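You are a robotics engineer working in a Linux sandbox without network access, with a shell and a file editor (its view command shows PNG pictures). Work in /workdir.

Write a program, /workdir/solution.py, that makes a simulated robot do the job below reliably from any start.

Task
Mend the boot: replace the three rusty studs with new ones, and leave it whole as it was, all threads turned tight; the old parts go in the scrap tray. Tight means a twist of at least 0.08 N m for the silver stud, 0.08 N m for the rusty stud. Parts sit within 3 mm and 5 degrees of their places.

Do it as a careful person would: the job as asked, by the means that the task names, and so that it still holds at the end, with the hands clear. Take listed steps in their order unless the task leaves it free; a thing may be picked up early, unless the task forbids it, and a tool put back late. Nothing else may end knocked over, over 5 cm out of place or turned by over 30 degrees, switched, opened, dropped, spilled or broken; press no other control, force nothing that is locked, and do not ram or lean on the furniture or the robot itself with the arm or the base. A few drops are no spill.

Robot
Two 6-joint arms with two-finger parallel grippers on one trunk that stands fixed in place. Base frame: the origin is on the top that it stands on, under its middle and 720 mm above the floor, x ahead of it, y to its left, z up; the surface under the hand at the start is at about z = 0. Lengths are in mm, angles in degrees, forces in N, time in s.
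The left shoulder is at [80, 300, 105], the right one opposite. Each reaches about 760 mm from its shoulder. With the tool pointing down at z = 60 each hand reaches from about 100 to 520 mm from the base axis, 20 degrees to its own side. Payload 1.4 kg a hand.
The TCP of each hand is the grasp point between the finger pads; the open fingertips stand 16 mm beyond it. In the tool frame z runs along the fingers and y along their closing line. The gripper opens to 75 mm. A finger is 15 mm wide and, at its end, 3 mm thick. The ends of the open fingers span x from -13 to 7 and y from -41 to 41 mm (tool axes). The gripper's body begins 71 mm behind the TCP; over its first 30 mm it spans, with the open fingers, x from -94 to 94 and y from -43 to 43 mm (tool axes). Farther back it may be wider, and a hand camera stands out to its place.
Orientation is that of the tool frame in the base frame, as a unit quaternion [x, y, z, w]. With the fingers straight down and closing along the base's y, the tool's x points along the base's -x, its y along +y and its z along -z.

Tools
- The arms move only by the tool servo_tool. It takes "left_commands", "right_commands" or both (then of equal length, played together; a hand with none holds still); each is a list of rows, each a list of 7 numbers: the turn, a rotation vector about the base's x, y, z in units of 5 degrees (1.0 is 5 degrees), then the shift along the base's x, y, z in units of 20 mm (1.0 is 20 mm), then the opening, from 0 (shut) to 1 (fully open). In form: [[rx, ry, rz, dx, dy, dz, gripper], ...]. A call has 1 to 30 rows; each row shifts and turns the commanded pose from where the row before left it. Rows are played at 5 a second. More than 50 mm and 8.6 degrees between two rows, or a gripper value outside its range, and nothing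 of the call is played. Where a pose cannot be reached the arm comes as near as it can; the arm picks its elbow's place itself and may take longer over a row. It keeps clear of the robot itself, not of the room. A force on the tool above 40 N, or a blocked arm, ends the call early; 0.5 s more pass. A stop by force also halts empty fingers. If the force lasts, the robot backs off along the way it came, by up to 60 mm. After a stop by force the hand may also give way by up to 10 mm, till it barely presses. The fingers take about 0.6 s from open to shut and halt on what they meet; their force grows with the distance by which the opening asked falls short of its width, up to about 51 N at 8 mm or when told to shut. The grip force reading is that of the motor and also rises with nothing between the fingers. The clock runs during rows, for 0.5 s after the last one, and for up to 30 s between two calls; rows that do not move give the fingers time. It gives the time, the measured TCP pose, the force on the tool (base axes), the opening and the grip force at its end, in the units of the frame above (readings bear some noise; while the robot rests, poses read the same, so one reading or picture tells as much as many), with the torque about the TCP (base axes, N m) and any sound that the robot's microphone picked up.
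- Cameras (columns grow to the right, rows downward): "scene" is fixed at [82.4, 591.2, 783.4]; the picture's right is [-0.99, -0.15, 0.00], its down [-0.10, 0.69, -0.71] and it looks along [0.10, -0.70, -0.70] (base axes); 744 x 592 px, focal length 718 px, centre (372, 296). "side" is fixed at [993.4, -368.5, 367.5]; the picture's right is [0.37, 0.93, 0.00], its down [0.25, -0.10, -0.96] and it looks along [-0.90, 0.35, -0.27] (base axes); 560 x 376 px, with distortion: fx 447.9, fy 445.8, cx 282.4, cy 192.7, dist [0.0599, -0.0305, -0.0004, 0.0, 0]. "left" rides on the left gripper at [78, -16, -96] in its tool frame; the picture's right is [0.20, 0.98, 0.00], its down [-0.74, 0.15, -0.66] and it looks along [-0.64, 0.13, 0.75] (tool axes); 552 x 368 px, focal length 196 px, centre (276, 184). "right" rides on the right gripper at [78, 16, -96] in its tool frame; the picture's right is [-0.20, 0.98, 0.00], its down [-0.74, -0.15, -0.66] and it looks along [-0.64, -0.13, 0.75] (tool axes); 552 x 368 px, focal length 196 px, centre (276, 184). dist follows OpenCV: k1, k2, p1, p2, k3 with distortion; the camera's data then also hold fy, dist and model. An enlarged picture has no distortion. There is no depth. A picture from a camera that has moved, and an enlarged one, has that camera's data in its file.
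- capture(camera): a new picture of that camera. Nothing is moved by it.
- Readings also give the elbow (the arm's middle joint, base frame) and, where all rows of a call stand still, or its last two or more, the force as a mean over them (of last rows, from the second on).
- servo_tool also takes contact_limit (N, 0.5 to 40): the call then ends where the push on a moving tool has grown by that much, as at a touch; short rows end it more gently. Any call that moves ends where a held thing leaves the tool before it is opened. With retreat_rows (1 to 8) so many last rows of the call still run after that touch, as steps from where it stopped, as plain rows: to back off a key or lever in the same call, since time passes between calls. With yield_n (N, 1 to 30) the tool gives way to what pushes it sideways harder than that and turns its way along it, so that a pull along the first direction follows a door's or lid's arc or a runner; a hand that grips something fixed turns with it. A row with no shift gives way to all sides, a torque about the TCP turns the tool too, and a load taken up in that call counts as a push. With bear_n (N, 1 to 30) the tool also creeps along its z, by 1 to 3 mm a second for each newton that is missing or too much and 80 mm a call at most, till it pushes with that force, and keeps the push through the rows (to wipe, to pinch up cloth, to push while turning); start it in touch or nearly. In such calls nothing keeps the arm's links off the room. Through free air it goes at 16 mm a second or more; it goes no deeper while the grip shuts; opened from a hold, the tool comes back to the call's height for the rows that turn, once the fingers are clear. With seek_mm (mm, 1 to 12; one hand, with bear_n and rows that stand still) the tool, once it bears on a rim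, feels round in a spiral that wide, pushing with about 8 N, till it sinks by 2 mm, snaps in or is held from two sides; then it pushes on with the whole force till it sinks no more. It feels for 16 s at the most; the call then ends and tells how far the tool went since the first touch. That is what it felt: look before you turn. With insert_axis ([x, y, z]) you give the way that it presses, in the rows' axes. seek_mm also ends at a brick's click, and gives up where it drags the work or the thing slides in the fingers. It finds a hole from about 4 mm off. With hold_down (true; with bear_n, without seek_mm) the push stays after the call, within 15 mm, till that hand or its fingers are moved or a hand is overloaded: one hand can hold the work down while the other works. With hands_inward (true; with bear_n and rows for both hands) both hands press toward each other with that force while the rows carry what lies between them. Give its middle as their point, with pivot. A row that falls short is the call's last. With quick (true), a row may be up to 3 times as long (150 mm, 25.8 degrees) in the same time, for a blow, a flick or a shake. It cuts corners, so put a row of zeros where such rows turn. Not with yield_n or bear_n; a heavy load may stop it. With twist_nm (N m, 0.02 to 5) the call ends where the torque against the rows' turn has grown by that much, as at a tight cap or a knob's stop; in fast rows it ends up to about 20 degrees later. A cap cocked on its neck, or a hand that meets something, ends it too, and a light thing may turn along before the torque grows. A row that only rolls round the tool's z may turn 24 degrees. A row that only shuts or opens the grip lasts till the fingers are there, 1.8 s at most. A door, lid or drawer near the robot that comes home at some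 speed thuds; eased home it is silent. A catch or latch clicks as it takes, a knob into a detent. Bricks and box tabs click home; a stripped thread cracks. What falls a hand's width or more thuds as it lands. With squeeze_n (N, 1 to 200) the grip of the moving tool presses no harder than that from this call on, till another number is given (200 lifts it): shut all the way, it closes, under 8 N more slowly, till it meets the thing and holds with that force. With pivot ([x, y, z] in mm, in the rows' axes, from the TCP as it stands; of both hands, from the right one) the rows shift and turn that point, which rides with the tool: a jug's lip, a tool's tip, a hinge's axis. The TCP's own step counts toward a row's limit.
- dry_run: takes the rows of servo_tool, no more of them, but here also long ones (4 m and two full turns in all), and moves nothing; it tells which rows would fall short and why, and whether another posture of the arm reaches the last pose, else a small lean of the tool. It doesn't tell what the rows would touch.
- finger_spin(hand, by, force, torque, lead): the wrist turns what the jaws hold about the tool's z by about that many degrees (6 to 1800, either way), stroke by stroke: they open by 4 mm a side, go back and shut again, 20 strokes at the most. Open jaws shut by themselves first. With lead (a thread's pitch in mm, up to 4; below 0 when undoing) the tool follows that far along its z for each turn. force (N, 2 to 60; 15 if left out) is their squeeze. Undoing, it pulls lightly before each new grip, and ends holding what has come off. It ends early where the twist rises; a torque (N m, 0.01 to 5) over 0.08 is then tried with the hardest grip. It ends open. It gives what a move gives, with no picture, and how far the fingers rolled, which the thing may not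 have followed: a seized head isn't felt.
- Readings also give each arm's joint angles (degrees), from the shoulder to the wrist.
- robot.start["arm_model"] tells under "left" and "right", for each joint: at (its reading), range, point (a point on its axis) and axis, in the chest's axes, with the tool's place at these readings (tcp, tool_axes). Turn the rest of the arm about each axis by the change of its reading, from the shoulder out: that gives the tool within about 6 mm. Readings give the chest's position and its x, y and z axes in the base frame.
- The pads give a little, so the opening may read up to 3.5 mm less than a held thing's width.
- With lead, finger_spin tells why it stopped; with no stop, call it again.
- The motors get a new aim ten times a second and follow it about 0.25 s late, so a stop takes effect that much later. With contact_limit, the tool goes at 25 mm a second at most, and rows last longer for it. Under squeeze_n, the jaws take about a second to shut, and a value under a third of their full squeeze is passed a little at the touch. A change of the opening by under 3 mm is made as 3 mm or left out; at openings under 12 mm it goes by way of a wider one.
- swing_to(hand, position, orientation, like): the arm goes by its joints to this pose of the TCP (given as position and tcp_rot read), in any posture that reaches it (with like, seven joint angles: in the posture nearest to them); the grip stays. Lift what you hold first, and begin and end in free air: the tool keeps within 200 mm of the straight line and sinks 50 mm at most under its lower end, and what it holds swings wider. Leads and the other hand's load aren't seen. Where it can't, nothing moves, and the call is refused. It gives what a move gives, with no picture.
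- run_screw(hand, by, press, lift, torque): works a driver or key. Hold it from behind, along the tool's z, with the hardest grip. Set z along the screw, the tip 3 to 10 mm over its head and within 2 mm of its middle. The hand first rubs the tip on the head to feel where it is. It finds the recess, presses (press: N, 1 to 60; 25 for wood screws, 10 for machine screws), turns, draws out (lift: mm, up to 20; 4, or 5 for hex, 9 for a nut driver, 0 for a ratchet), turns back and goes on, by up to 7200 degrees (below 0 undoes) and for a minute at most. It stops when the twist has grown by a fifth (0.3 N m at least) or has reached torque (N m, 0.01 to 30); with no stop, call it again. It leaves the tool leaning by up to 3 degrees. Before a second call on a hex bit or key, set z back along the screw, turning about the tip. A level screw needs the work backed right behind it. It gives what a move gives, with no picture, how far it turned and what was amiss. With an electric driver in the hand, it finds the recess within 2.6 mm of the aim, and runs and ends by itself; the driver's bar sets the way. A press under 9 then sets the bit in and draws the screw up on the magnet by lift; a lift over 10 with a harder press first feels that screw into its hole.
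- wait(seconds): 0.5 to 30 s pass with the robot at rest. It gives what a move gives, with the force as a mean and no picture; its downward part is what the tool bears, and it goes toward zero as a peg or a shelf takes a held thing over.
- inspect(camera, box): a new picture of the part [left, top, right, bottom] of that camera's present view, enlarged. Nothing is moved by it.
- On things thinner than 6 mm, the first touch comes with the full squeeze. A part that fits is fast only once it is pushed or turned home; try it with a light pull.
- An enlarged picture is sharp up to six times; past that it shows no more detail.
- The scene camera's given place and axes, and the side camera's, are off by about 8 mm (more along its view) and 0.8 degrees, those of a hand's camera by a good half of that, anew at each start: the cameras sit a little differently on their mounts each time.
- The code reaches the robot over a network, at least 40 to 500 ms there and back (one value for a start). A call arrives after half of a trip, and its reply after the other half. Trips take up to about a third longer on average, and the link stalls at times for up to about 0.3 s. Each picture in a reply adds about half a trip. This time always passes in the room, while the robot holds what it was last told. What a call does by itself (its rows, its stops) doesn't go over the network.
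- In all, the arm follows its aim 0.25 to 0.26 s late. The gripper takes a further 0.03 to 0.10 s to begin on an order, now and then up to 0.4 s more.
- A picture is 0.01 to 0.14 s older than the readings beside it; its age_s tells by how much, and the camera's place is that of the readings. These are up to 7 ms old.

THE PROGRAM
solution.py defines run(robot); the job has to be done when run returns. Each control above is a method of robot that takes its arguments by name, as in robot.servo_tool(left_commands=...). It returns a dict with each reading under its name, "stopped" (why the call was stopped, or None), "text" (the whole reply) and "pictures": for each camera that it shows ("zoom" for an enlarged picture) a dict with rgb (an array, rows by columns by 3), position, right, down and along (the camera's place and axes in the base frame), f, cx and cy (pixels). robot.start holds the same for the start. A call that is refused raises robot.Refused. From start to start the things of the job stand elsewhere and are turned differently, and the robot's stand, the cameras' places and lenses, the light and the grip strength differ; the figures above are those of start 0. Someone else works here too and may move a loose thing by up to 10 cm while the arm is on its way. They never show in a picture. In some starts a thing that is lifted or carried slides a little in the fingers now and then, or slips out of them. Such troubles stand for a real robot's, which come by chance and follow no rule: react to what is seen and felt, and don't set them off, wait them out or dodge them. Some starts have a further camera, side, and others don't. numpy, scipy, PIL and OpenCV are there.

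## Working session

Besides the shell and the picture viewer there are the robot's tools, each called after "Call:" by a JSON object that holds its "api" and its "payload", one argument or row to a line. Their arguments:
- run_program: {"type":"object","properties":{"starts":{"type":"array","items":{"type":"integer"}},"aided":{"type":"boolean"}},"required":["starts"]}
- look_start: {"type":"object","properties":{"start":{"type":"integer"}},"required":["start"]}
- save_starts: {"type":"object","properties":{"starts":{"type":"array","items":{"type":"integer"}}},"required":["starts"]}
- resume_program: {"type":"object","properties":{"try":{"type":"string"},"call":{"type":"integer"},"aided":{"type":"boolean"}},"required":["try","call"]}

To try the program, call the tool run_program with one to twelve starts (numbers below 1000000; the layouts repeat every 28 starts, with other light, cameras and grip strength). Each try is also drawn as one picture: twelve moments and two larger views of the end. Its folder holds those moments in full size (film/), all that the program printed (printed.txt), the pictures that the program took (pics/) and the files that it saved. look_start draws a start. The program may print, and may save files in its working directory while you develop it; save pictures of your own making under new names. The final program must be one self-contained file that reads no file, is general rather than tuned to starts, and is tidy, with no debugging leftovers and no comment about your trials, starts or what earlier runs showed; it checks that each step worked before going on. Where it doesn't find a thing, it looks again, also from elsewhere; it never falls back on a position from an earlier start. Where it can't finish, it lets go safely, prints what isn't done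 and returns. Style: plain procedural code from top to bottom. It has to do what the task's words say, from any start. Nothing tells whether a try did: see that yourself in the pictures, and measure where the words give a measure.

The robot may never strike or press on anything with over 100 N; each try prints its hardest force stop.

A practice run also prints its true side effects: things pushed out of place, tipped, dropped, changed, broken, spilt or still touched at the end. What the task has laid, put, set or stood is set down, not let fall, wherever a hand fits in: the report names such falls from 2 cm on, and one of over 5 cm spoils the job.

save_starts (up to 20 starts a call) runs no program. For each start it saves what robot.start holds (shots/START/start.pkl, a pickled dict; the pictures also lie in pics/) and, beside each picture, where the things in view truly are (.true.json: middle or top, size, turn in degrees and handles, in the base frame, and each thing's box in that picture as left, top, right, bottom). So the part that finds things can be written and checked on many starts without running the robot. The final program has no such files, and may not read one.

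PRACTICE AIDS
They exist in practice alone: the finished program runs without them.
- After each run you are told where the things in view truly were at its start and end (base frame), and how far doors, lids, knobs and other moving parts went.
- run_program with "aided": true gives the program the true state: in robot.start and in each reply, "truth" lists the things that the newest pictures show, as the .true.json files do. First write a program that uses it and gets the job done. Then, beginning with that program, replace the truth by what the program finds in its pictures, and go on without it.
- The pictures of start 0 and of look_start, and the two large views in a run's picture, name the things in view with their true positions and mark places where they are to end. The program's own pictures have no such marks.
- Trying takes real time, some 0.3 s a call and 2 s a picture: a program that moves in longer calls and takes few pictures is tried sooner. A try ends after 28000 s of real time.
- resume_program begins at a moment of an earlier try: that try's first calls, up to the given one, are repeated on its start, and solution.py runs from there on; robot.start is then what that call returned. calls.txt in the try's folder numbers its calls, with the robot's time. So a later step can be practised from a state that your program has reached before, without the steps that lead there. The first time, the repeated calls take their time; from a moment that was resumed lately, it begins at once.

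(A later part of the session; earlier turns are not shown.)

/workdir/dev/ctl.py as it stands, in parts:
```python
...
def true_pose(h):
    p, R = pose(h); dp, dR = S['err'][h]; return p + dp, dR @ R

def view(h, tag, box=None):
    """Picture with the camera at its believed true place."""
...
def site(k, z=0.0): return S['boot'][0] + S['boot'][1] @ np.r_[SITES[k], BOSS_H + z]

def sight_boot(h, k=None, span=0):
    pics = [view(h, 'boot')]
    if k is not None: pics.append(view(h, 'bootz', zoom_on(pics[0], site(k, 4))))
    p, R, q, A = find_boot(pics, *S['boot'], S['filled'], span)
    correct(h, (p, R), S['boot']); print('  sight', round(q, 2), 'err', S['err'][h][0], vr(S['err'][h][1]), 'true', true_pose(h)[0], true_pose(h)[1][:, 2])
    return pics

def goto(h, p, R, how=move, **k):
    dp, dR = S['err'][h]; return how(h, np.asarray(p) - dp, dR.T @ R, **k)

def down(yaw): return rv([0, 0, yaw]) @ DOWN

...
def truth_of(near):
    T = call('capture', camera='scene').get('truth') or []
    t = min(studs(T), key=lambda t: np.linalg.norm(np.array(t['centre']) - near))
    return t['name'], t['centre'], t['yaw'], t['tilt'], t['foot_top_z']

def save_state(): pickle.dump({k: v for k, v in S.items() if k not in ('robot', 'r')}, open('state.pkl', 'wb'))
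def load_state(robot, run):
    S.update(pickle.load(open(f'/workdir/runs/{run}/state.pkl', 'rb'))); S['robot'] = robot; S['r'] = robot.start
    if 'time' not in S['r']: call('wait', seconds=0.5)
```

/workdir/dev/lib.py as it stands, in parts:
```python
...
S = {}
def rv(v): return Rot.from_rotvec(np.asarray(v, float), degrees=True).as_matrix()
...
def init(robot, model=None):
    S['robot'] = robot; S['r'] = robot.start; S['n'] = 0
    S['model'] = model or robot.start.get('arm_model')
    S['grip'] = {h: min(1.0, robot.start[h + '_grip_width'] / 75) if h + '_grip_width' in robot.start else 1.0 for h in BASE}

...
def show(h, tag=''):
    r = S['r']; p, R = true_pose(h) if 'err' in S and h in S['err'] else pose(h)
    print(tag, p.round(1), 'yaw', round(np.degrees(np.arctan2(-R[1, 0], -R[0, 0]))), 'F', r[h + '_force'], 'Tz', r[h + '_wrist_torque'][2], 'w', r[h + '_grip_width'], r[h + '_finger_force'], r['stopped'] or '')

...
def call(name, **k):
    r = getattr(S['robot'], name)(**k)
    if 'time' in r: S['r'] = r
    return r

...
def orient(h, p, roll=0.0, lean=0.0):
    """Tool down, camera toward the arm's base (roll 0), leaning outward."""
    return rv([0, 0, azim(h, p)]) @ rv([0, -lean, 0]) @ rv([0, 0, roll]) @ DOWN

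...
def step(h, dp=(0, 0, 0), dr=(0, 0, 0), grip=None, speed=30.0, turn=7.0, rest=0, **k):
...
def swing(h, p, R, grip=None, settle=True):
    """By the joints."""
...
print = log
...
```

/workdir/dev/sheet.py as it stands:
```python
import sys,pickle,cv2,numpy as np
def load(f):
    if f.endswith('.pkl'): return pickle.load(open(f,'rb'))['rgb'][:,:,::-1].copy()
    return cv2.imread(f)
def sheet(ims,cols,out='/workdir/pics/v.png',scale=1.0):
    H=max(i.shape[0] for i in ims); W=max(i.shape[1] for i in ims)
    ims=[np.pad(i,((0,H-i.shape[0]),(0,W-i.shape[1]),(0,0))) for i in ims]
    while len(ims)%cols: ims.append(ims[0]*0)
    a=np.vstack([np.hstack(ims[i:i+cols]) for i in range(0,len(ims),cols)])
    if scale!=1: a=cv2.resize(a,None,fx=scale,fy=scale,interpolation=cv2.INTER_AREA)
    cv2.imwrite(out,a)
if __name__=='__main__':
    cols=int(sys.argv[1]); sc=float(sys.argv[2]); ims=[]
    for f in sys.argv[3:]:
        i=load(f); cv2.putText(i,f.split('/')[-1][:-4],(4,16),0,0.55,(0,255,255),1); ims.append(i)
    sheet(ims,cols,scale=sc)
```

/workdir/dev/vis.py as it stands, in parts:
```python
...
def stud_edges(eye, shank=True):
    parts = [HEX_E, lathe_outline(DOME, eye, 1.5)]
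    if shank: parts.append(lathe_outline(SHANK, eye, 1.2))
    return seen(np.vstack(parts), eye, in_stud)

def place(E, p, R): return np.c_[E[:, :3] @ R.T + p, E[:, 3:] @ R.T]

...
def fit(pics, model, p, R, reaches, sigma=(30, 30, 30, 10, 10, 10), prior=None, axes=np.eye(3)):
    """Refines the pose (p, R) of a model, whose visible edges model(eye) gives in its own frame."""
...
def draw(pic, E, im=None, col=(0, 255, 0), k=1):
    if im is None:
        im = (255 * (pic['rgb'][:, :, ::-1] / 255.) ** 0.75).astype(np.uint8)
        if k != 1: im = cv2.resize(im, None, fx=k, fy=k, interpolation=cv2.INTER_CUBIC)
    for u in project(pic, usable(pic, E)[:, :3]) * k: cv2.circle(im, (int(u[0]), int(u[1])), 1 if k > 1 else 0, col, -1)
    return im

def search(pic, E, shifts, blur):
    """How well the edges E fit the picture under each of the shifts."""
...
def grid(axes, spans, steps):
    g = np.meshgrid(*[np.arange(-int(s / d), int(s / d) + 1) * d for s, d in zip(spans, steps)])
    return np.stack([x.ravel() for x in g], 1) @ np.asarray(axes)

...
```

```bash
cd /workdir; cat dev/vis.py; cat dev/ctl.py; cat dev/h.py; cat dev/mk.sh
```

```text
HEX_R = 17 / np.sqrt(3)
DOME = np.array([[7.95, 9.0], [6.1, 15.5], [5.8, 16.4], [4.95, 17.25], [3.6, 17.95], [1.9, 18.4], [0.0, 18.55]])

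def resample(poly, step, closed=False, trim=0.0):
    """Points and tangents along a polyline."""
    poly = np.asarray(poly, float)
    if closed: poly = np.vstack([poly, poly[:1]])
    d = np.diff(poly, axis=0); L = np.linalg.norm(d, axis=1); keep = L > 1e-6
    d, L, a = d[keep], L[keep], poly[:-1][keep]
    s0 = np.r_[0, np.cumsum(L)]; n = max(1, int(round((s0[-1] - 2 * trim) / step)))
    s = trim + (np.arange(n) + 0.5) * (s0[-1] - 2 * trim) / n; i = np.clip(np.searchsorted(s0, s) - 1, 0, len(L) - 1)
    T = d[i] / L[i, None]
    return np.c_[a[i] + T * (s - s0[i])[:, None], T]

def ring(r, z, n=24, c=(0, 0)):
    a = np.arange(n) * 2 * np.pi / n
    return np.c_[c[0] + r * np.cos(a), c[1] + r * np.sin(a), np.full(n, z), -np.sin(a), np.cos(a), np.zeros(n)]

def lathe_outline(profile, eye, step):
    """Outline of a convex turned body, seen from eye."""
    v = unit(eye - [0, 0, profile[:, 1].mean()]); e1 = unit(np.cross(v, [0.013, 0.007, 1])); e2 = np.cross(v, e1)
    a = (np.arange(48) + 0.5) * np.pi / 24
    n = np.cos(a)[:, None] * e1 + np.sin(a)[:, None] * e2 + v * profile[:, 0].max() / np.linalg.norm(eye) * 0.8
    rho = np.hypot(n[:, 0], n[:, 1]) + 1e-9
    k = np.argmax(rho[:, None] * profile[:, 0] + n[:, 2:] * profile[:, 1], 1)
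    return resample(np.c_[n[:, :2] / rho[:, None] * profile[k, :1], profile[k, 1]], step, True)

HEX_N = np.array([[np.cos(a), np.sin(a)] for a in np.radians([30, 90, 150])])

def in_stud(P, round_hex=False):
    r = np.hypot(P[..., 0], P[..., 1]); z = P[..., 2]
    side = r < HEX_R if round_hex else np.abs(P[..., :2] @ HEX_N.T).max(-1) < 8.42
    return (side & (z > 0.08) & (z < 8.92)) | ((z > 8.9) & (z < 18.9) & (r < np.interp(z, DOME[:, 1], DOME[:, 0]) - 0.25)) | ((z > -5.9) & (z < 0.1) & (r < 2.3))

def seen(E, eye, inside, far=28.0):
    d = eye - E[:, :3]; d /= np.linalg.norm(d, axis=1)[:, None]
    t = np.geomspace(0.7, far, 14)
    return E[~inside(E[:, None, :3] + t[:, None] * d[:, None]).any(1)]

def hex_edges(step):
    c = np.array([[HEX_R * np.cos(a), HEX_R * np.sin(a)] for a in np.radians(np.arange(7) * 60)])
    L = [[[*c[i], z], [*c[i + 1], z]] for i in range(6) for z in (0, 9)] + [[[*c[i], 0], [*c[i], 9]] for i in range(6)]
    return np.vstack([resample(l, step, trim=0.6) for l in L])

HEX_E = hex_edges(1.5)
SHANK = np.array([[2.5, 0.0], [2.5, -6.0]])

def stud_edges(eye, shank=True):
    parts = [HEX_E, lathe_outline(DOME, eye, 1.5)]
    if shank: parts.append(lathe_outline(SHANK, eye, 1.2))
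    return seen(np.vstack(parts), eye, in_stud)

def place(E, p, R): return np.c_[E[:, :3] @ R.T + p, E[:, 3:] @ R.T]

def gradients(pic, blur=0.9):
    key = ('grad', blur)
    if key not in pic:
        im = cv2.GaussianBlur(np.sqrt(pic['rgb'].astype(np.float32) + 6) * 10, (0, 0), blur)
        pic[key] = cv2.Sobel(im, cv2.CV_32F, 1, 0, scale=0.125), cv2.Sobel(im, cv2.CV_32F, 0, 1, scale=0.125)
    return pic[key]

def normals(pic, E):
    u = project(pic, E[:, :3]); t = project(pic, E[:, :3] + 0.1 * E[:, 3:]) - u
    t /= np.linalg.norm(t, axis=1)[:, None] + 1e-9
    return u, np.c_[-t[:, 1], t[:, 0]]

def strength(pic, uv, n, blur=0.9):
    """Contrast across edges with normals n at the pixels uv (points by samples by 2)."""
    gx, gy = gradients(pic, blur); m = (uv - 0.5).astype(np.float32)
    a = cv2.remap(gx, m[..., 0], m[..., 1], cv2.INTER_LINEAR); b = cv2.remap(gy, m[..., 0], m[..., 1], cv2.INTER_LINEAR)
    nx, ny = n[:, 0, None, None], n[:, 1, None, None]
    across = np.sqrt(((a * nx + b * ny) ** 2).mean(-1)); along = np.sqrt(((b * nx - a * ny) ** 2).mean(-1))
    return np.maximum(across - 0.7 * along, 0)

def usable(pic, E):
    H, W = pic['rgb'].shape[:2]
    E = E[(E[:, :3] - pic['position']) @ pic['along'] > 15]; u = project(pic, E[:, :3])
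    ok = (u[:, 0] > 3) & (u[:, 0] < W - 3) & (u[:, 1] > 3) & (u[:, 1] < H - 3)
    if 'hidden' in pic: ok[ok] = pic['hidden'][u[ok, 1].astype(int), u[ok, 0].astype(int)] == 0
    return E[ok]

def nearest_edges(pic, E, reach):
    u, n = normals(pic, E); s = np.arange(-reach, reach + 0.1, 0.5)
    g = strength(pic, u[:, None] + s[:, None] * n[:, None], n)
    peak = np.zeros_like(g, bool); peak[:, 1:-1] = (g[:, 1:-1] >= g[:, :-2]) & (g[:, 1:-1] > g[:, 2:])
    val = peak * g / (g + 2.5) * np.exp(-0.5 * (s / (0.7 * reach)) ** 2)
    k = np.clip(val.argmax(1), 1, len(s) - 2); i = np.arange(len(E))
    a, b, c = g[i, k - 1], g[i, k], g[i, k + 1]
    off = s[k] + 0.5 * np.clip((a - c) / (2 * (a - 2 * b + c) - 1e-6), -1, 1)
    w = np.where(val.max(1) > 0, b ** 2 / (b ** 2 + 1.0), 0)
    return u + off[:, None] * n, n, w, off

def fit(pics, model, p, R, reaches, sigma=(30, 30, 30, 10, 10, 10), prior=None, axes=np.eye(3)):
    """Refines the pose (p, R) of a model, whose visible edges model(eye) gives in its own frame."""
    p0, R0 = prior or (p, R); sigma = np.asarray(sigma, float)
    for reach in reaches:
        rows = []
        for pic in pics:
            E = usable(pic, place(model(R.T @ (pic['position'] - p)), p, R))
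            if len(E) < 6: continue
            goal, n, w, off = nearest_edges(pic, E, reach)
            d = E[:, :3] - pic['position']; z = d @ pic['along']; u = project(pic, E[:, :3])
            g = (pic['f'] * (n[:, :1] * pic['right'] + n[:, 1:] * pic['down']) - (n * (u - [pic['cx'], pic['cy']])).sum(1)[:, None] * pic['along']) / z[:, None]
            rows.append(np.c_[g @ axes, np.radians(np.cross(E[:, :3] - p, g)) @ axes, off, w])
        if not rows: return p, R, 0.0, np.zeros((6, 6))
        rows = np.vstack(rows); J, off, w = rows[:, :6], rows[:, 6], rows[:, 7]
        e0 = np.r_[(p0 - p) @ axes, vr(R0 @ R.T) @ axes]; x = np.zeros(6); c = max(0.6, 0.3 * reach)
        for it in range(5):
            ww = w / (1 + ((off - J @ x) / c) ** 2) ** 2 / (4 * c * c)
            A = J.T @ (J * ww[:, None])
            x = np.linalg.solve(A + np.diag(sigma ** -2), J.T @ (ww * off) + e0 / sigma ** 2)
        p = p + axes @ x[:3]; R = rv(axes @ x[3:]) @ R
    return p, R, float(np.mean(w * np.exp(-0.5 * ((off - J @ x) / 0.8) ** 2))), A

def draw(pic, E, im=None, col=(0, 255, 0), k=1):
    if im is None:
        im = (255 * (pic['rgb'][:, :, ::-1] / 255.) ** 0.75).astype(np.uint8)
        if k != 1: im = cv2.resize(im, None, fx=k, fy=k, interpolation=cv2.INTER_CUBIC)
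    for u in project(pic, usable(pic, E)[:, :3]) * k: cv2.circle(im, (int(u[0]), int(u[1])), 1 if k > 1 else 0, col, -1)
    return im

def search(pic, E, shifts, blur):
    """How well the edges E fit the picture under each of the shifts."""
    u, n = normals(pic, E); H, W = pic['rgb'].shape[:2]; out = []
    for part in np.array_split(shifts, len(shifts) // 4000 + 1):
        uv = project(pic, E[:, None, :3] + part); g = strength(pic, uv, n, blur) * blur
        g = g / (g + 2.5)
        if 'hidden' in pic:
            g[pic['hidden'][np.clip(uv[..., 1], 0, H - 1).astype(int), np.clip(uv[..., 0], 0, W - 1).astype(int)] > 0] = 0.1
        out.append(g.mean(0))
    return np.concatenate(out)

def grid(axes, spans, steps):
    g = np.meshgrid(*[np.arange(-int(s / d), int(s / d) + 1) * d for s, d in zip(spans, steps)])
    return np.stack([x.ravel() for x in g], 1) @ np.asarray(axes)

def finger_edges(width):
    lines = [[[6, 3.0, 15], [6, 7.7, -11]], [[6, 7.7, -11], [6, 12.2, -22]], [[6, 0.5, 16], [6, 2.6, 16]], [[5, 0, 16], [-5, 0, 16]], [[-7, 0, 14.9], [-30.6, 0.8, -12]]]
    return np.vstack([resample((np.array(l) + [0, width / 2, 0]) * [1, s, 1], 1.0) for l in lines for s in (-1, 1)])

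def find_fingers(pic, p, R, width):
    E = finger_edges(width); px = 130 / pic['f']; step = max(0.5, 1.2 * px)
    shifts = grid([pic['right'], pic['down'], pic['along']], [17, 17, 28], [step, step, 2.5])
    s = search(pic, place(E[::2], p, R), shifts, step / px)
    return fit([pic], lambda eye: E, p + shifts[s.argmax()], R, [5, 3, 2, 2], sigma=(12, 12, 12, 0.4, 0.4, 0.4), prior=(p, R))

SITES = np.array([[-98.2, -21.4], [-98.2, 21.4], [24.4, -29.85], [24.4, 29.85], [81.2, -25.9], [81.2, 25.9]])
SOLE = np.array([[-131.9, 3.0], [-127.9, 19.5], [-117.6, 30.2], [-105, 33.6], [-93, 35.4], [-60, 34.5], [-30, 34.5], [-21, 35.2], [0, 39.5], [25, 45.35], [59, 46.7], [81, 43.75], [100, 37.2], [111.5, 30.3], [127.3, 14.0], [131.9, 3.0]])
BOSS_R, BOSS_H, SOLE_Z = 10.75, 7.0, 107.0

def _boot_fixed():
    rim = np.c_[np.vstack([SOLE * [1, -1], SOLE[::-1]]), np.zeros(2 * len(SOLE))]
    stripe = [[-70.2, -4.75, 1.1], [103.8, -4.75, 1.1], [103.8, 4.75, 1.1], [-70.2, 4.75, 1.1]]
    return np.vstack([resample(rim, 3, True), resample(rim - [0, 0, 5.8], 3, True), resample(stripe, 2.5, True)] + [ring(BOSS_R, z, 30, c) for c in SITES for z in (0, BOSS_H)])
BOOT_E = _boot_fixed()

def boot_edges(eye, filled=(1,) * 6):
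    def inside(X):
        r = (X[..., 2] < -0.05) & (np.abs(X[..., 1]) < np.interp(X[..., 0], *SOLE.T, left=-1, right=-1) - 0.1)
        for c, f in zip(SITES, filled):
            Y = X - [*c, BOSS_H]
            r |= (np.hypot(Y[..., 0], Y[..., 1]) < BOSS_R - 0.15) & (Y[..., 2] < -0.05)
            if f: r |= in_stud(Y, True)
        return r
    parts = [BOOT_E]
    for c, f in zip(SITES, filled):
        o = np.r_[c, BOSS_H]
        if f == 1: parts.append(lathe_outline(DOME, eye - o, 1.5) + np.r_[o, 0, 0, 0])
        if f == 0: parts.append(ring(3.0, BOSS_H, 16, c))
    return seen(np.vstack(parts), eye, inside, 40)

def hand_mask(pic, p, R, width, held=False):
    m = np.zeros(pic['rgb'].shape[:2], np.uint8)
    tip = [[x, y, z] for x, z, t in ((7, 17, 3.5), (-7, 17, 3.5), (7, -11, 8.5), (-31, -11, 8.5)) for y in (-0.5, t)]
    root = [[x, y, z] for x, z, t in ((7, -11, 8.5), (-31, -11, 8.5), (8, -70, 36), (-56, -40, 20), (-95, -60, 25)) for y in (-0.5, t)]
    solids = [(np.array(part) + [0, width / 2, 0]) * [1, s, 1] for part in (tip, root) for s in (-1, 1)]
    solids.append(np.array([[x, y, z] for x in (-95, 9) for y in (-50, 50) for z in (-66, -100)]))
    for P in solids:
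        cv2.fillConvexPoly(m, cv2.convexHull(np.round(project(pic, P @ R.T + p)).astype(np.int32)), 1)
    return cv2.dilate(m, np.ones((5, 5)))

def find_boot(pics, p, R, filled=(1,) * 6, span=30):
    pic = pics[0]; model = lambda eye: boot_edges(eye, filled)
    if span:
        px = np.linalg.norm(p - pic['position']) / pic['f']; step = max(2.0, span / 12)
        E = usable(pic, place(model(R.T @ (pic['position'] - p)), p, R))[::3]
        shifts = grid(np.eye(3), [span] * 3, [step] * 3)
        p = p + shifts[search(pic, E, shifts, 2.5).argmax()]
        p, R, q, A = fit([pic], model, p, R, [12, 10, 8, 6, 4, 3])
    return fit(pics, model, p, R, [5, 3, 2, 2])

def calibrate(h):
    pic = snap(h, f'fing_{h}', [186, 105, 370, 228]); p, R = pose(h)
    p2, R2, q, A = find_fingers(pic, p, R, S['r'][h + '_grip_width'])
    S.setdefault('mount', {})[h] = (R.T @ (p2 - p), R.T @ R2); S.setdefault('err', {})[h] = (np.zeros(3), np.eye(3))
    print('mount', h, S['mount'][h][0], round(q, 2))

def true_pose(h):
    p, R = pose(h); dp, dR = S['err'][h]; return p + dp, dR @ R

def view(h, tag, box=None):
    """Picture with the camera at its believed true place."""
    S['n'] += 1
    pic = dict(snap(h, f"{S['n']:03d}_{tag}", box)); p, R = pose(h); mp, mR = S['mount'][h]; pt, Rt = true_pose(h)
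    W = Rt @ (R @ mR).T
    pic['position'] = pt + W @ (pic['position'] - p - R @ mp)
    for k in ('right', 'down', 'along'): pic[k] = W @ pic[k]
    pic['hidden'] = hand_mask(pic, pt, Rt, S['r'][h + '_grip_width'])
    pickle.dump(dict(pic, tool=(pt, Rt), reading={k: v for k, v in S['r'].items() if k not in ('pictures', 'text')}), open(f"{S['n']:03d}_{tag}.pkl", 'wb'))
    return pic

def zoom_on(pic, P, k=3.0):
    u = project(pic, P); w, hh = 276 / k, 184 / k
    u = np.clip(u, [w, hh], [552 - w, 368 - hh]); return [u[0] - w, u[1] - hh, u[0] + w, u[1] + hh]

def correct(h, seen_pose, known_pose):
    W = known_pose[1] @ seen_pose[1].T; pt, Rt = true_pose(h); p, R = pose(h)
    S['err'][h] = (known_pose[0] + W @ (pt - seen_pose[0]) - p, W @ Rt @ R.T)

def site(k, z=0.0): return S['boot'][0] + S['boot'][1] @ np.r_[SITES[k], BOSS_H + z]

def sight_boot(h, k=None, span=0):
    pics = [view(h, 'boot')]
    if k is not None: pics.append(view(h, 'bootz', zoom_on(pics[0], site(k, 4))))
    p, R, q, A = find_boot(pics, *S['boot'], S['filled'], span)
    correct(h, (p, R), S['boot']); print('  sight', round(q, 2), 'err', S['err'][h][0], vr(S['err'][h][1]), 'true', true_pose(h)[0], true_pose(h)[1][:, 2])
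    return pics

def goto(h, p, R, how=move, **k):
    dp, dR = S['err'][h]; return how(h, np.asarray(p) - dp, dR.T @ R, **k)

def down(yaw): return rv([0, 0, yaw]) @ DOWN

def flat_yaw(h, p, base_yaw, roll):
    want = azim(h, p) + roll; return want + (base_yaw - want + 30) % 60 - 30

def truth_of(near):
    T = call('capture', camera='scene').get('truth') or []
    t = min(studs(T), key=lambda t: np.linalg.norm(np.array(t['centre']) - near))
    return t['name'], t['centre'], t['yaw'], t['tilt'], t['foot_top_z']

def save_state(): pickle.dump({k: v for k, v in S.items() if k not in ('robot', 'r')}, open('state.pkl', 'wb'))
def load_state(robot, run):
    S.update(pickle.load(open(f'/workdir/runs/{run}/state.pkl', 'rb'))); S['robot'] = robot; S['r'] = robot.start
    if 'time' not in S['r']: call('wait', seconds=0.5)
import sys; sys.path.insert(0,'/workdir/dev')
from sheet import sheet
exec(open('/workdir/dev/lib.py').read()); exec(open('/workdir/dev/vis.py').read())
print=builtins.print
def L(f): return pickle.load(open(f,'rb'))
SITES=np.array([[-98.5,-21.5],[-98.5,21.5],[24.5,-30],[24.5,30],[81.5,-26],[81.5,26]])
def rustmask(rgb):
    im=rgb.astype(float); return ((im[...,0]>1.6*im[...,1])&(im[...,1]>1.2*im[...,2])&(im[...,0]>45)).astype(np.uint8)
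#!/bin/bash
cd /workdir; cat "$@" > solution.py; python3 -m py_compile solution.py
```

```bash
cd /workdir; cat dev/e6.py; echo -----; cat dev/e7.py; echo -----; cat dev/sheet.py; ls runs; tail -30 runs/011_start0/log.txt; tail -12 runs/011_start0/calls.txt | cut -c1-200
```

```text
def yaw_of(R): return np.degrees(np.arctan2(-R[1, 0], -R[0, 0]))

def run(robot):
    load_state(robot, '009_start0'); h = 'right'; k = 4
    step(h, grip=0, rest=3, squeeze_n=200); show(h, 'hard')
    for i in range(8):
        step(h, dr=[0, 0, 15], turn=5); show(h, 'roll')
    print(truth_of(site(k)))
    y0 = 7.0
    for s in range(14):
        step(h, grip=0.4, rest=1)
        R = down(y0); lift = 0.3 * s
        goto(h, site(k, 18 + lift), R, turn=8.5); S['filled'][k] = 2; sight_boot(h)
        goto(h, site(k, 18 + lift), R); 
        step(h, grip=0, rest=3, squeeze_n=25); show(h, 'shut'); view(h, 'shut', [216, 110, 336, 190])
        step(h, dr=[0, 0, 120], dp=[0, 0, 0.3], turn=8); show(h, 'rolled')
        step(h, dp=[0, 0, 3]); show(h, 'pull'); print(truth_of(site(k)))
        if truth_of(site(k))[4][0] > 113.5: break
        step(h, dp=[0, 0, -3])
    save_state()
-----

def run(robot):
    load_state(robot, '010_start0'); h = 'right'; k = 4
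    y0 = 7.0
    for s in range(14, 22):
        step(h, grip=0.4, rest=1)
        R = down(y0); lift = 0.3 * s
        goto(h, site(k, 18.5 + lift), R, turn=8.5); sight_boot(h)
        goto(h, site(k, 18.5 + lift), R); print('released', truth_of(site(k)))
        step(h, grip=0, rest=3, squeeze_n=25); show(h, 'shut')
        step(h, dr=[0, 0, 120], dp=[0, 0, 1.3], turn=8); show(h, 'rolled'); z = pose(h)[0][2]
        step(h, dp=[0, 0, 6]); show(h, 'pull'); print(truth_of(site(k)))
        if pose(h)[0][2] - z > 3: break
        step(h, dp=[0, 0, -6])
    S['filled'][k] = 0
    step(h, dp=[0, 0, 20]); sight_boot(h, k); show(h, 'up'); print(truth_of(site(k)))
    save_state()
-----
import sys,pickle,cv2,numpy as np
def load(f):
    if f.endswith('.pkl'): return pickle.load(open(f,'rb'))['rgb'][:,:,::-1].copy()
    return cv2.imread(f)
def sheet(ims,cols,out='/workdir/pics/v.png',scale=1.0):
    H=max(i.shape[0] for i in ims); W=max(i.shape[1] for i in ims)
    ims=[np.pad(i,((0,H-i.shape[0]),(0,W-i.shape[1]),(0,0))) for i in ims]
    while len(ims)%cols: ims.append(ims[0]*0)
    a=np.vstack([np.hstack(ims[i:i+cols]) for i in range(0,len(ims),cols)])
    if scale!=1: a=cv2.resize(a,None,fx=scale,fy=scale,interpolation=cv2.INTER_AREA)
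    cv2.imwrite(out,a)
if __name__=='__main__':
    cols=int(sys.argv[1]); sc=float(sys.argv[2]); ims=[]
    for f in sys.argv[3:]:
        i=load(f); cv2.putText(i,f.split('/')[-1][:-4],(4,16),0,0.55,(0,255,255),1); ims.append(i)
    sheet(ims,cols,scale=sc)
002_start1
004_start0
005_start0
006_start1
007_start3
008_start0
008_start3
009_start0
010_start0
011_start0
rolled [129.5 -72.3 134.9] yaw 125 F [-0.2, 1.5, -0.7] Tz -0.06 w 16.3 24.3 
pull [129.6 -72.8 135.2] yaw 125 F [-1.9, 0.3, -2.6] Tz -0.06 w 16.3 24.0 
('rusty stud', [133.0, -73.0, 125.0], -114.0, 0, [113.0, 138.0])
  sight 0.8 err [ 5.35 -5.43 -4.87] [-3.19 -1.97 -1.58] true [130.35 -72.23 137.43] [ 0. -0. -1.]
released ('rusty stud', [133.0, -73.0, 125.0], -114.0, 0, [113.0, 138.0])
shut [131.  -71.9 137.4] yaw 7 F [1.7, 0.6, 2.2] Tz -0.01 w 16.1 22.9 
rolled [128.7 -70.8 135. ] yaw 126 F [0.5, 1.0, 0.3] Tz -0.07 w 16.3 24.1 
pull [128.7 -71.1 135.3] yaw 126 F [0.5, -1.9, -3.8] Tz -0.06 w 16.3 24.2 
('rusty stud', [134.0, -74.0, 126.0], 6.0, 0, [113.0, 138.0])
  sight 0.8 err [ 4.7  -5.61 -4.5 ] [-3.31 -1.92 -1.89] true [131.1  -73.71 138.5 ] [ 0.   -0.01 -1.  ]
released ('rusty stud', [134.0, -74.0, 126.0], 6.0, 0, [113.0, 138.0])
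shut [131.6 -72.7 137.4] yaw 7 F [0.7, 0.9, 1.6] Tz -0.04 w 16.1 22.8 
rolled [128.  -71.1 135. ] yaw 126 F [0.1, 0.5, -0.1] Tz -0.07 w 16.3 24.5 
pull [127.9 -71.3 135.3] yaw 126 F [0.5, -1.8, -5.6] Tz 0.01 w 16.3 24.3 
('rusty stud', [134.0, -74.0, 126.0], 126.0, 0, [113.0, 138.0])
  sight 0.79 err [ 4.7  -5.67 -4.39] [-3.32 -1.94 -1.93] true [131.3  -73.47 137.21] [ 0. -0. -1.]
released ('rusty stud', [134.0, -74.0, 126.0], 126.0, 0, [114.0, 138.0])
shut [130.4 -72.4 137.6] yaw 7 F [-0.6, 0.1, 0.5] Tz -0.02 w 16.3 22.6 
rolled [130.8 -67.4 139.7] yaw 126 F [-0.5, -0.5, -0.8] Tz -0.04 w 16.3 22.1 
pull [130.2 -71.  142.5] yaw 126 F [0.6, -1.5, -2.5] Tz 0.02 w 16.3 23.0 
('rusty stud', [136.0, -72.0, 133.0], -114.0, 3, [120.0, 146.0])
  sight 0.8 err [ 4.25 -5.45 -4.94] [-3.2  -2.02 -1.84] true [131.45 -72.75 137.26] [ 0.   -0.01 -1.  ]
released ('rusty stud', [134.0, -74.0, 126.0], -113.0, 0, [114.0, 138.0])
shut [132.  -72.4 138.4] yaw 7 F [1.0, 2.1, 1.4] Tz 0.04 w 16.1 22.9 
rolled [124.3 -53.7 135.6] yaw 120 F [-0.6, 0.0, -0.8] Tz 0.01 w 0.0 0.1 stopped in row 15 (right hand): the held thing left the tool; the commanded pose is now the measured one
pull [123.7 -57.6 139.6] yaw 120 F [-0.7, -0.9, -1.5] Tz -0.01 w 0.0 0.0 
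('rusty stud', [135.0, -74.0, 126.0], -139.0, 0, [114.0, 138.0])
  sight 0.33 err [ 1.6  -3.89 -5.86] [-3.88 -5.73 -3.25] true [120.2  -56.89 160.74] [-0.   -0.05 -1.  ]
up [120.2 -56.9 160.7] yaw 119 F [0.2, -2.2, -3.3] Tz 0.03 w 0.0 0.1 
('rusty stud', [135.0, -74.0, 126.0], -139.0, 0, [114.0, 138.0])
256 286.7 s servo_tool
257 286.8 s capture
258 287.6 s servo_tool
259 287.7 s capture
260 289.9 s servo_tool
261 293.7 s servo_tool
262 294.4 s servo_tool
263 294.5 s capture
264 295.3 s servo_tool
265 295.4 s capture
266 295.5 s inspect
267 295.6 s capture
```

View /workdir/start0/pics/000_scene.png

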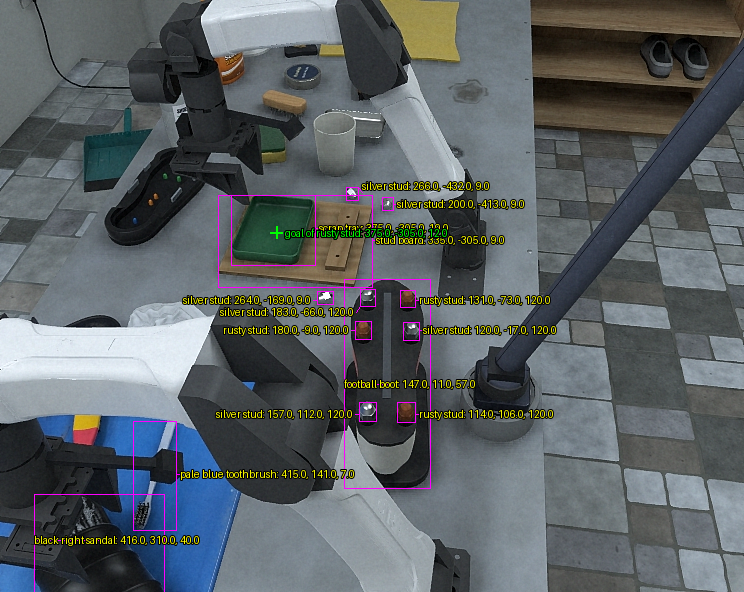

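```bash
cd /workdir; sed -n 240,256p runs/011_start0/calls.txt; cat > dev/e8.py <<'EOF'

def yaw_of(R): return np.degrees(np.arctan2(-R[1, 0], -R[0, 0]))

def stud_in_hand(h, tag):
    pic = view(h, tag, [206, 110, 346, 203]); pic.pop('hidden')
    pt, Rt = true_pose(h)
    if 'held' not in S: S['held'] = (np.array([0, 0, 18.0]), np.diag([1.0, -1, -1]) @ rv([0, 0, 30]))
    p, R = pt + Rt @ S['held'][0], Rt @ S['held'][1]
    model = lambda eye: stud_edges(eye)
    E = place(model(R.T @ (pic['position'] - p)), p, R); sh = grid(Rt.T, [5, 1, 6], [0.5, 0.5, 0.5])
    p = p + sh[search(pic, E, sh, 2.0).argmax()]
    p, R, q, A = fit([pic], model, p, R, [8, 5, 3, 2, 2], sigma=(5, 1, 5, 3, 5, 5), axes=Rt)
    cv2.imwrite(f'{tag}.png', draw(pic, place(model(R.T @ (pic['position'] - p)), p, R)))
    S['held'] = (Rt.T @ (p - pt), Rt.T @ R); print('  held', S['held'][0], S['held'][1][:, 2], round(q, 2))

def run(robot):
    load_state(robot, '011_start0'); h = 'right'; k = 4
    S['err'][h] = (np.array([4.7, -5.67, -4.39]), rv([-3.32, -1.94, -1.93])); S['grip'][h] = 0; S['filled'][k] = 2
    show(h, 'start'); print(truth_of(site(k)))
    step(h, dp=[0, 0, 10]); sight_boot(h); show(h, 'up'); print(truth_of(site(k)))
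    R = down(110)
    goto(h, site(k, 36), R); sight_boot(h, k); stud_in_hand(h, 'held0')
    for j, off in enumerate([(7, 0), (3.5, 0), (0, 2.5), (0, 0)]):
        tip = S['held'][0] + S['held'][1] @ [0, 0, -6]
        goto(h, site(k, 3) + [*off, 0] - R @ tip, R, tol=0.5); sight_boot(h)
        goto(h, site(k, 3) + [*off, 0] - R @ tip, R, tol=0.5)
        pt, Rt = true_pose(h); print('OFF', off, 'tip', pt + Rt @ tip - site(k), truth_of(site(k)))
        for i in range(5):
            step(h, dp=[0, 0, -2.5]); pt, Rt = true_pose(h); show(h, f'  dn {(pt + Rt @ tip - site(k)).round(1)}')
        print(truth_of(site(k))); stud_in_hand(h, f'low{j}')
        if j < 3: step(h, dp=[0, 0, 16]); show(h, 'up'); print(truth_of(site(k)))
    for i in range(6):
        step(h, dr=[0, 0, -20], turn=5); pt, Rt = true_pose(h); show(h, f'  cw {(pt + Rt @ tip - site(k)).round(1)}')
    print(truth_of(site(k)))
    step(h, dp=[0, 0, 14]); show(h, 'pull'); print(truth_of(site(k)))
    step(h, dp=[0, 0, -6])
    save_state()
EOF
dev/mk.sh dev/lib.py dev/vis.py dev/ctl.py dev/e8.py
```

```text
240 266.4 s servo_tool
241 269.8 s servo_tool
242 270.5 s servo_tool
243 271.3 s servo_tool
244 271.4 s capture
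245 272.2 s servo_tool
246 273.0 s servo_tool
247 273.7 s servo_tool
248 273.8 s capture
249 275.8 s servo_tool
250 279.4 s servo_tool
251 280.3 s servo_tool
252 280.4 s capture
253 281.2 s servo_tool
254 282.4 s servo_tool
255 285.9 s servo_tool
256 286.7 s servo_tool
```

Call:
{"api": "resume_program", "payload": {
  "try": "runs/011_start0",
  "call": 251,
  "aided": true
}}

```text
start 0: the program ran to its end; ended at 332 s after 84 calls; force stops 0; side effects: rusty stud4 is still touched; picture: runs/012_start0/film.png
truly, at the start (base frame, mm): football boot middle [147.0, 11.0, 57.0], turned -83.0 degrees; silver stud middle [266.0, -432.0, 9.0], turned 24.0 degrees; silver stud middle [157.0, 112.0, 120.0], turned -83.0 degrees; silver stud middle [120.0, -17.0, 120.0], turned -83.0 degrees; silver stud middle [200.0, -413.0, 9.0], turned -180.0 degrees; silver stud middle [264.0, -169.0, 9.0], turned 124.0 degrees; silver stud middle [183.0, -66.0, 120.0], turned -83.0 degrees; rusty stud middle [114.0, 106.0, 120.0], turned -83.0 degrees; rusty stud middle [180.0, -9.0, 120.0], turned -83.0 degrees; rusty stud middle [131.0, -73.0, 120.0], turned -83.0 degrees; scrap tray top [375.0, -305.0, 12.0], turned -90.0 degrees; black right sandal middle [416.0, 310.0, 40.0], turned 136.0 degrees; scrap tray middle [375.0, -305.0, 19.0], turned -90.0 degrees; stud board middle [335.0, -305.0, 9.0], turned -90.0 degrees; pale blue toothbrush middle [415.0, 141.0, 7.0], turned 95.0 degrees; steel pump dish middle [630.0, 292.0, 95.0], slid to -0.0 (shut 0.0, open 6.0)
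truly, at the end (base frame, mm): football boot middle [149.0, 11.0, 57.0], turned -82.0 degrees; silver stud middle [266.0, -432.0, 9.0], turned 24.0 degrees; silver stud middle [157.0, 111.0, 120.0], turned -82.0 degrees; silver stud middle [123.0, -18.0, 120.0], turned -82.0 degrees; silver stud middle [200.0, -413.0, 9.0], turned -180.0 degrees; silver stud middle [264.0, -169.0, 9.0], turned 124.0 degrees; silver stud middle [186.0, -66.0, 120.0], turned -82.0 degrees; rusty stud middle [114.0, 105.0, 120.0], turned -82.0 degrees; rusty stud middle [182.0, -9.0, 120.0], turned -82.0 degrees; rusty stud middle [130.0, -81.0, 126.0], turned 111.0 degrees; scrap tray top [375.0, -305.0, 12.0], turned -90.0 degrees; black right sandal middle [416.0, 310.0, 40.0], turned 136.0 degrees; pale blue toothbrush middle [415.0, 141.0, 7.0], turned 95.0 degrees; steel pump dish middle [630.0, 292.0, 95.0], slid to -0.0 (shut 0.0, open 6.0); steel pump collar middle [630.0, 292.0, 48.0], turned -81.0 degrees; glass pump bottle middle [630.0, 292.0, 40.0], turned -81.0 degrees
truly, parts that move: steel pump dish slides from 0 (shut) to 6 (open) mm: -0 at the start, -0 to -0 on the way, -0 at the end
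```

```bash
cd /workdir; cat runs/012_start0/log.txt; cd runs/012_start0; python3 /workdir/dev/sheet.py 3 0.8 held0.png low0.png low1.png low2.png low3.png $(ls *bootz.pkl | head -1)
```

```text
start [130.1 -71.2 142.3] yaw 126 F [0.1, -1.6, -2.1] Tz -0.01 w 16.3 23.0 
('rusty stud', [136.0, -72.0, 133.0], -114.0, 3, [120.0, 146.0])
  sight 0.77 err [ 6.14 -4.36 -2.45] [-1.85 -2.29 -2.09] true [131.94 -69.56 154.35] [-0.02 -0.1  -0.99]
up [131.9 -69.6 154.4] yaw 126 F [1.0, -0.7, -0.5] Tz 0.01 w 16.3 23.0 
('rusty stud', [136.0, -72.0, 143.0], -114.0, 3, [130.0, 156.0])
  sight 0.62 err [ 5.1  -5.01 -2.56] [-2.89 -2.3  -1.79] true [131.2  -74.51 150.14] [ 0.   -0.02 -1.  ]
  held [ 0.54 -1.47 18.98] [ 0.05  0.02 -1.  ] 0.48
  sight 0.69 err [ 4.75 -5.33 -2.82] [-2.36 -2.17 -2.1 ] true [136.45 -74.23 141.08] [-0.  0. -1.]
OFF (7, 0) tip [ 7.18 -0.12  3.31] ('rusty stud', [141.0, -74.0, 132.0], -130.0, 5, [118.0, 145.0])
  dn [6.9 0.7 3.7] [136.6 -72.6 142.7] yaw 110 F [-0.6, -0.6, -1.5] Tz 0.04 w 16.3 22.9 
  dn [7.6 2.6 2.9] [137.2 -70.9 141.9] yaw 110 F [-0.5, 0.8, 0.3] Tz -0.05 w 16.3 23.6 
  dn [7.4 1.9 0.5] [137.1 -71.5 139.5] yaw 110 F [0.3, 0.4, 0.9] Tz 0.01 w 16.3 23.1 
  dn [ 7.5  2.9 -1.6] [137.1 -70.6 137.4] yaw 110 F [-0.6, -0.6, 0.9] Tz 0.03 w 16.3 23.4 
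  dn [ 7.2  2.9 -1.8] [136.8 -70.6 137.2] yaw 110 F [-0.8, 0.9, 5.3] Tz -0.05 w 16.3 22.7 
('rusty stud', [142.0, -72.0, 126.0], -130.0, 5, [113.0, 140.0])
  held [ 0.26 -1.32 18.85] [ 0.06  0.02 -1.  ] 0.48
up [137.1 -71.2 146.2] yaw 110 F [-1.1, -1.4, -1.8] Tz 0.01 w 16.3 23.0 
('rusty stud', [142.0, -72.0, 135.0], -130.0, 5, [121.0, 148.0])
  sight 0.74 err [ 6.01 -5.18 -2.71] [-2.29 -2.36 -2.25] true [134.11 -73.18 141.69] [-0. -0. -1.]
OFF (3.5, 0) tip [2.97 0.25 2.95] ('rusty stud', [137.0, -75.0, 130.0], -129.0, 4, [117.0, 144.0])
  dn [ 2.7 -1.5  0.4] [132.6 -74.6 139.3] yaw 110 F [-0.4, 0.6, 0.7] Tz 0.02 w 16.3 23.4 
  dn [ 2.3 -2.1 -1.6] [132.2 -75.2 137.3] yaw 110 F [0.8, 1.1, 2.7] Tz 0.04 w 16.3 22.8 
  dn [ 2.2 -1.9 -1.7] [132.1 -75.  137.2] yaw 110 F [0.4, 1.6, 5.6] Tz 0.04 w 16.3 22.2 
  dn [ 2.3 -2.  -1.7] [132.1 -75.2 137.1] yaw 110 F [1.4, 1.7, 7.6] Tz 0.03 w 16.3 22.6 
  dn [ 2.3 -2.1 -1.8] [132.1 -75.4 137. ] yaw 110 F [0.2, 1.5, 9.1] Tz 0.03 w 16.3 23.2 
('rusty stud', [137.0, -78.0, 126.0], -129.0, 4, [113.0, 140.0])
  held [ 0.29 -1.11 18.54] [ 0.05  0.02 -1.  ] 0.48
up [132.4 -77.  142.7] yaw 110 F [0.5, -2.6, -1.6] Tz -0.02 w 16.3 22.4 
('rusty stud', [136.0, -78.0, 132.0], -129.0, 4, [119.0, 145.0])
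  sight 0.7 err [ 5.51 -5.53 -3.3 ] [-2.62 -2.97 -2.31] true [129.31 -70.93 141.2 ] [ 0.01 -0.01 -1.  ]
OFF (0, 2.5) tip [0.58 2.92 3.08] ('rusty stud', [134.0, -72.0, 131.0], -129.0, 4, [117.0, 144.0])
  dn [0.7 5.  1.5] [130.6 -68.3 140. ] yaw 110 F [0.1, 1.5, 1.2] Tz -0.03 w 16.3 22.3 
  dn [ 1.1  4.3 -1.2] [131.  -68.9 137.3] yaw 110 F [0.1, 2.2, 3.4] Tz -0.04 w 16.3 22.6 
  dn [ 0.8  4.4 -1.2] [130.7 -68.8 137.3] yaw 110 F [0.3, 2.4, 3.5] Tz 0.0 w 16.3 22.9 
  dn [ 1.1  4.4 -1.4] [131.  -68.9 137.1] yaw 110 F [0.1, 3.3, 6.4] Tz -0.04 w 16.3 21.7 
  dn [ 0.8  4.4 -1.4] [130.6 -69.2 137.1] yaw 110 F [0.3, 1.3, 7.5] Tz -0.01 w 16.3 23.3 
('rusty stud', [135.0, -71.0, 126.0], -129.0, 5, [113.0, 140.0])
  held [ 0.29 -1.06 18.69] [ 0.06  0.02 -1.  ] 0.48
up [131.4 -71.1 144.3] yaw 110 F [-0.8, -2.2, -2.7] Tz -0.01 w 16.3 23.0 
('rusty stud', [135.0, -71.0, 133.0], -131.0, 1, [120.0, 146.0])
  sight 0.72 err [ 4.92 -5.36 -3.16] [-2.18 -2.68 -1.95] true [130.32 -71.26 143.24] [-0.01  0.02 -1.  ]
OFF (0, 0) tip [-1.15 -0.43  2.16] ('rusty stud', [134.0, -74.0, 130.0], -131.0, 1, [117.0, 142.0])
  dn [-1.6 -1.9  0.4] [128.6 -75.  139. ] yaw 110 F [1.1, 0.7, 1.0] Tz -0.02 w 16.3 23.3 
  dn [-1.9 -3.6 -1.4] [128.3 -76.4 137.2] yaw 110 F [1.3, 0.9, 3.3] Tz 0.05 w 16.3 23.1 
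  dn [-2.  -3.4 -1.5] [128.2 -76.3 137.1] yaw 110 F [0.1, 2.0, 6.5] Tz 0.0 w 16.3 23.5 
  dn [-1.7 -3.4 -1.6] [128.5 -76.3 137. ] yaw 110 F [0.3, 2.3, 8.5] Tz 0.06 w 16.3 23.1 
  dn [-1.7 -3.4 -1.7] [128.4 -76.4 136.9] yaw 110 F [0.2, 2.0, 10.4] Tz 0.03 w 16.3 22.4 
('rusty stud', [134.0, -78.0, 126.0], -131.0, 1, [114.0, 139.0])
  held [ 0.14 -1.26 19.07] [-0.02 -0.   -1.  ] 0.49
  cw [-0.4 -5.2 -2. ] [129.1 -78.2 136.6] yaw 91 F [0.0, 1.0, 7.6] Tz 0.02 w 16.3 22.8 
  cw [-0.7 -6.4 -1.5] [128.8 -79.2 137.1] yaw 71 F [-1.2, 1.6, 9.9] Tz 0.07 w 16.3 22.6 
  cw [-1.1 -7.2 -1. ] [128.3 -79.7 137.6] yaw 51 F [0.8, 2.6, 10.6] Tz 0.08 w 16.3 22.9 
  cw [-2.1 -7.5 -0.3] [127.1 -79.9 138.3] yaw 31 F [0.4, 1.5, 11.2] Tz 0.03 w 16.3 22.5 
  cw [-3.  -7.3  0.2] [126.5 -79.5 138.8] yaw 11 F [0.7, 1.5, 11.5] Tz 0.06 w 16.3 22.2 
  cw [-4.3 -6.5  0.6] [125.2 -78.6 139.2] yaw -9 F [0.0, 0.5, 9.5] Tz 0.03 w 16.3 22.6 
('rusty stud', [130.0, -80.0, 126.0], 112.0, 3, [114.0, 139.0])
pull [124.6 -79.9 139.6] yaw -9 F [-0.6, -3.0, -1.6] Tz 0.04 w 16.3 22.8 
('rusty stud', [130.0, -81.0, 126.0], 111.0, 2, [114.0, 139.0])
```

View /workdir/pics/v.png

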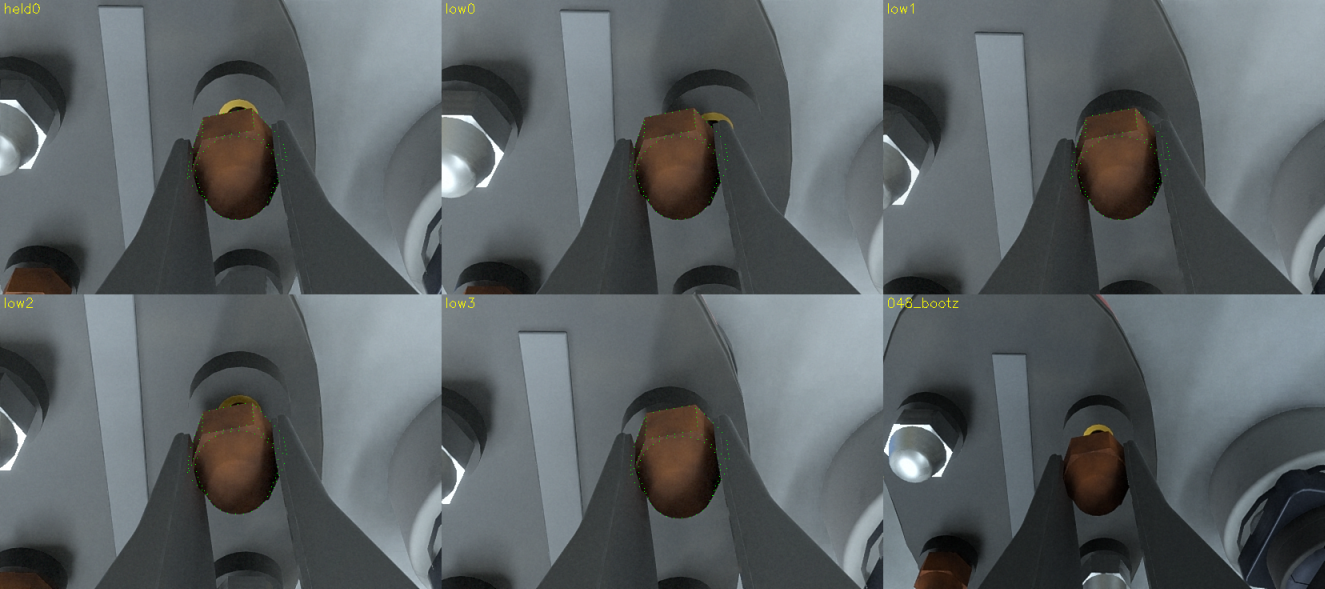

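```bash
cd /workdir; cat > dev/e9.py <<'EOF'

def run(robot):
    init(robot); rng = np.random.default_rng(1); out = {'model': S['model']}
    for h, p in (('right', [330, -200, 150]), ('left', [250, 200, 170])):
        p = np.array(p, float); swing(h, p, orient(h, p, 20, 4)); D = []; cum = np.zeros(6)
        D.append((np.zeros(6), dict(S['r'], pictures=None)))
        for i in range(70):
            x = rng.normal(size=6) * np.r_[[4] * 3, [1.5] * 3] * rng.choice([0.3, 1, 1.5]) - 0.3 * cum; cum += x
            step(h, x[:3], x[3:]); D.append((x, dict(S['r'], pictures=None)))
            if i % 10 == 0: call('wait', seconds=2); D.append((np.zeros(6), dict(S['r'], pictures=None)))
        out[h] = D
    pickle.dump(out, open('fric.pkl', 'wb'))
EOF
dev/mk.sh dev/lib.py dev/vis.py dev/ctl.py dev/e9.py
```

```text
(no output)
```

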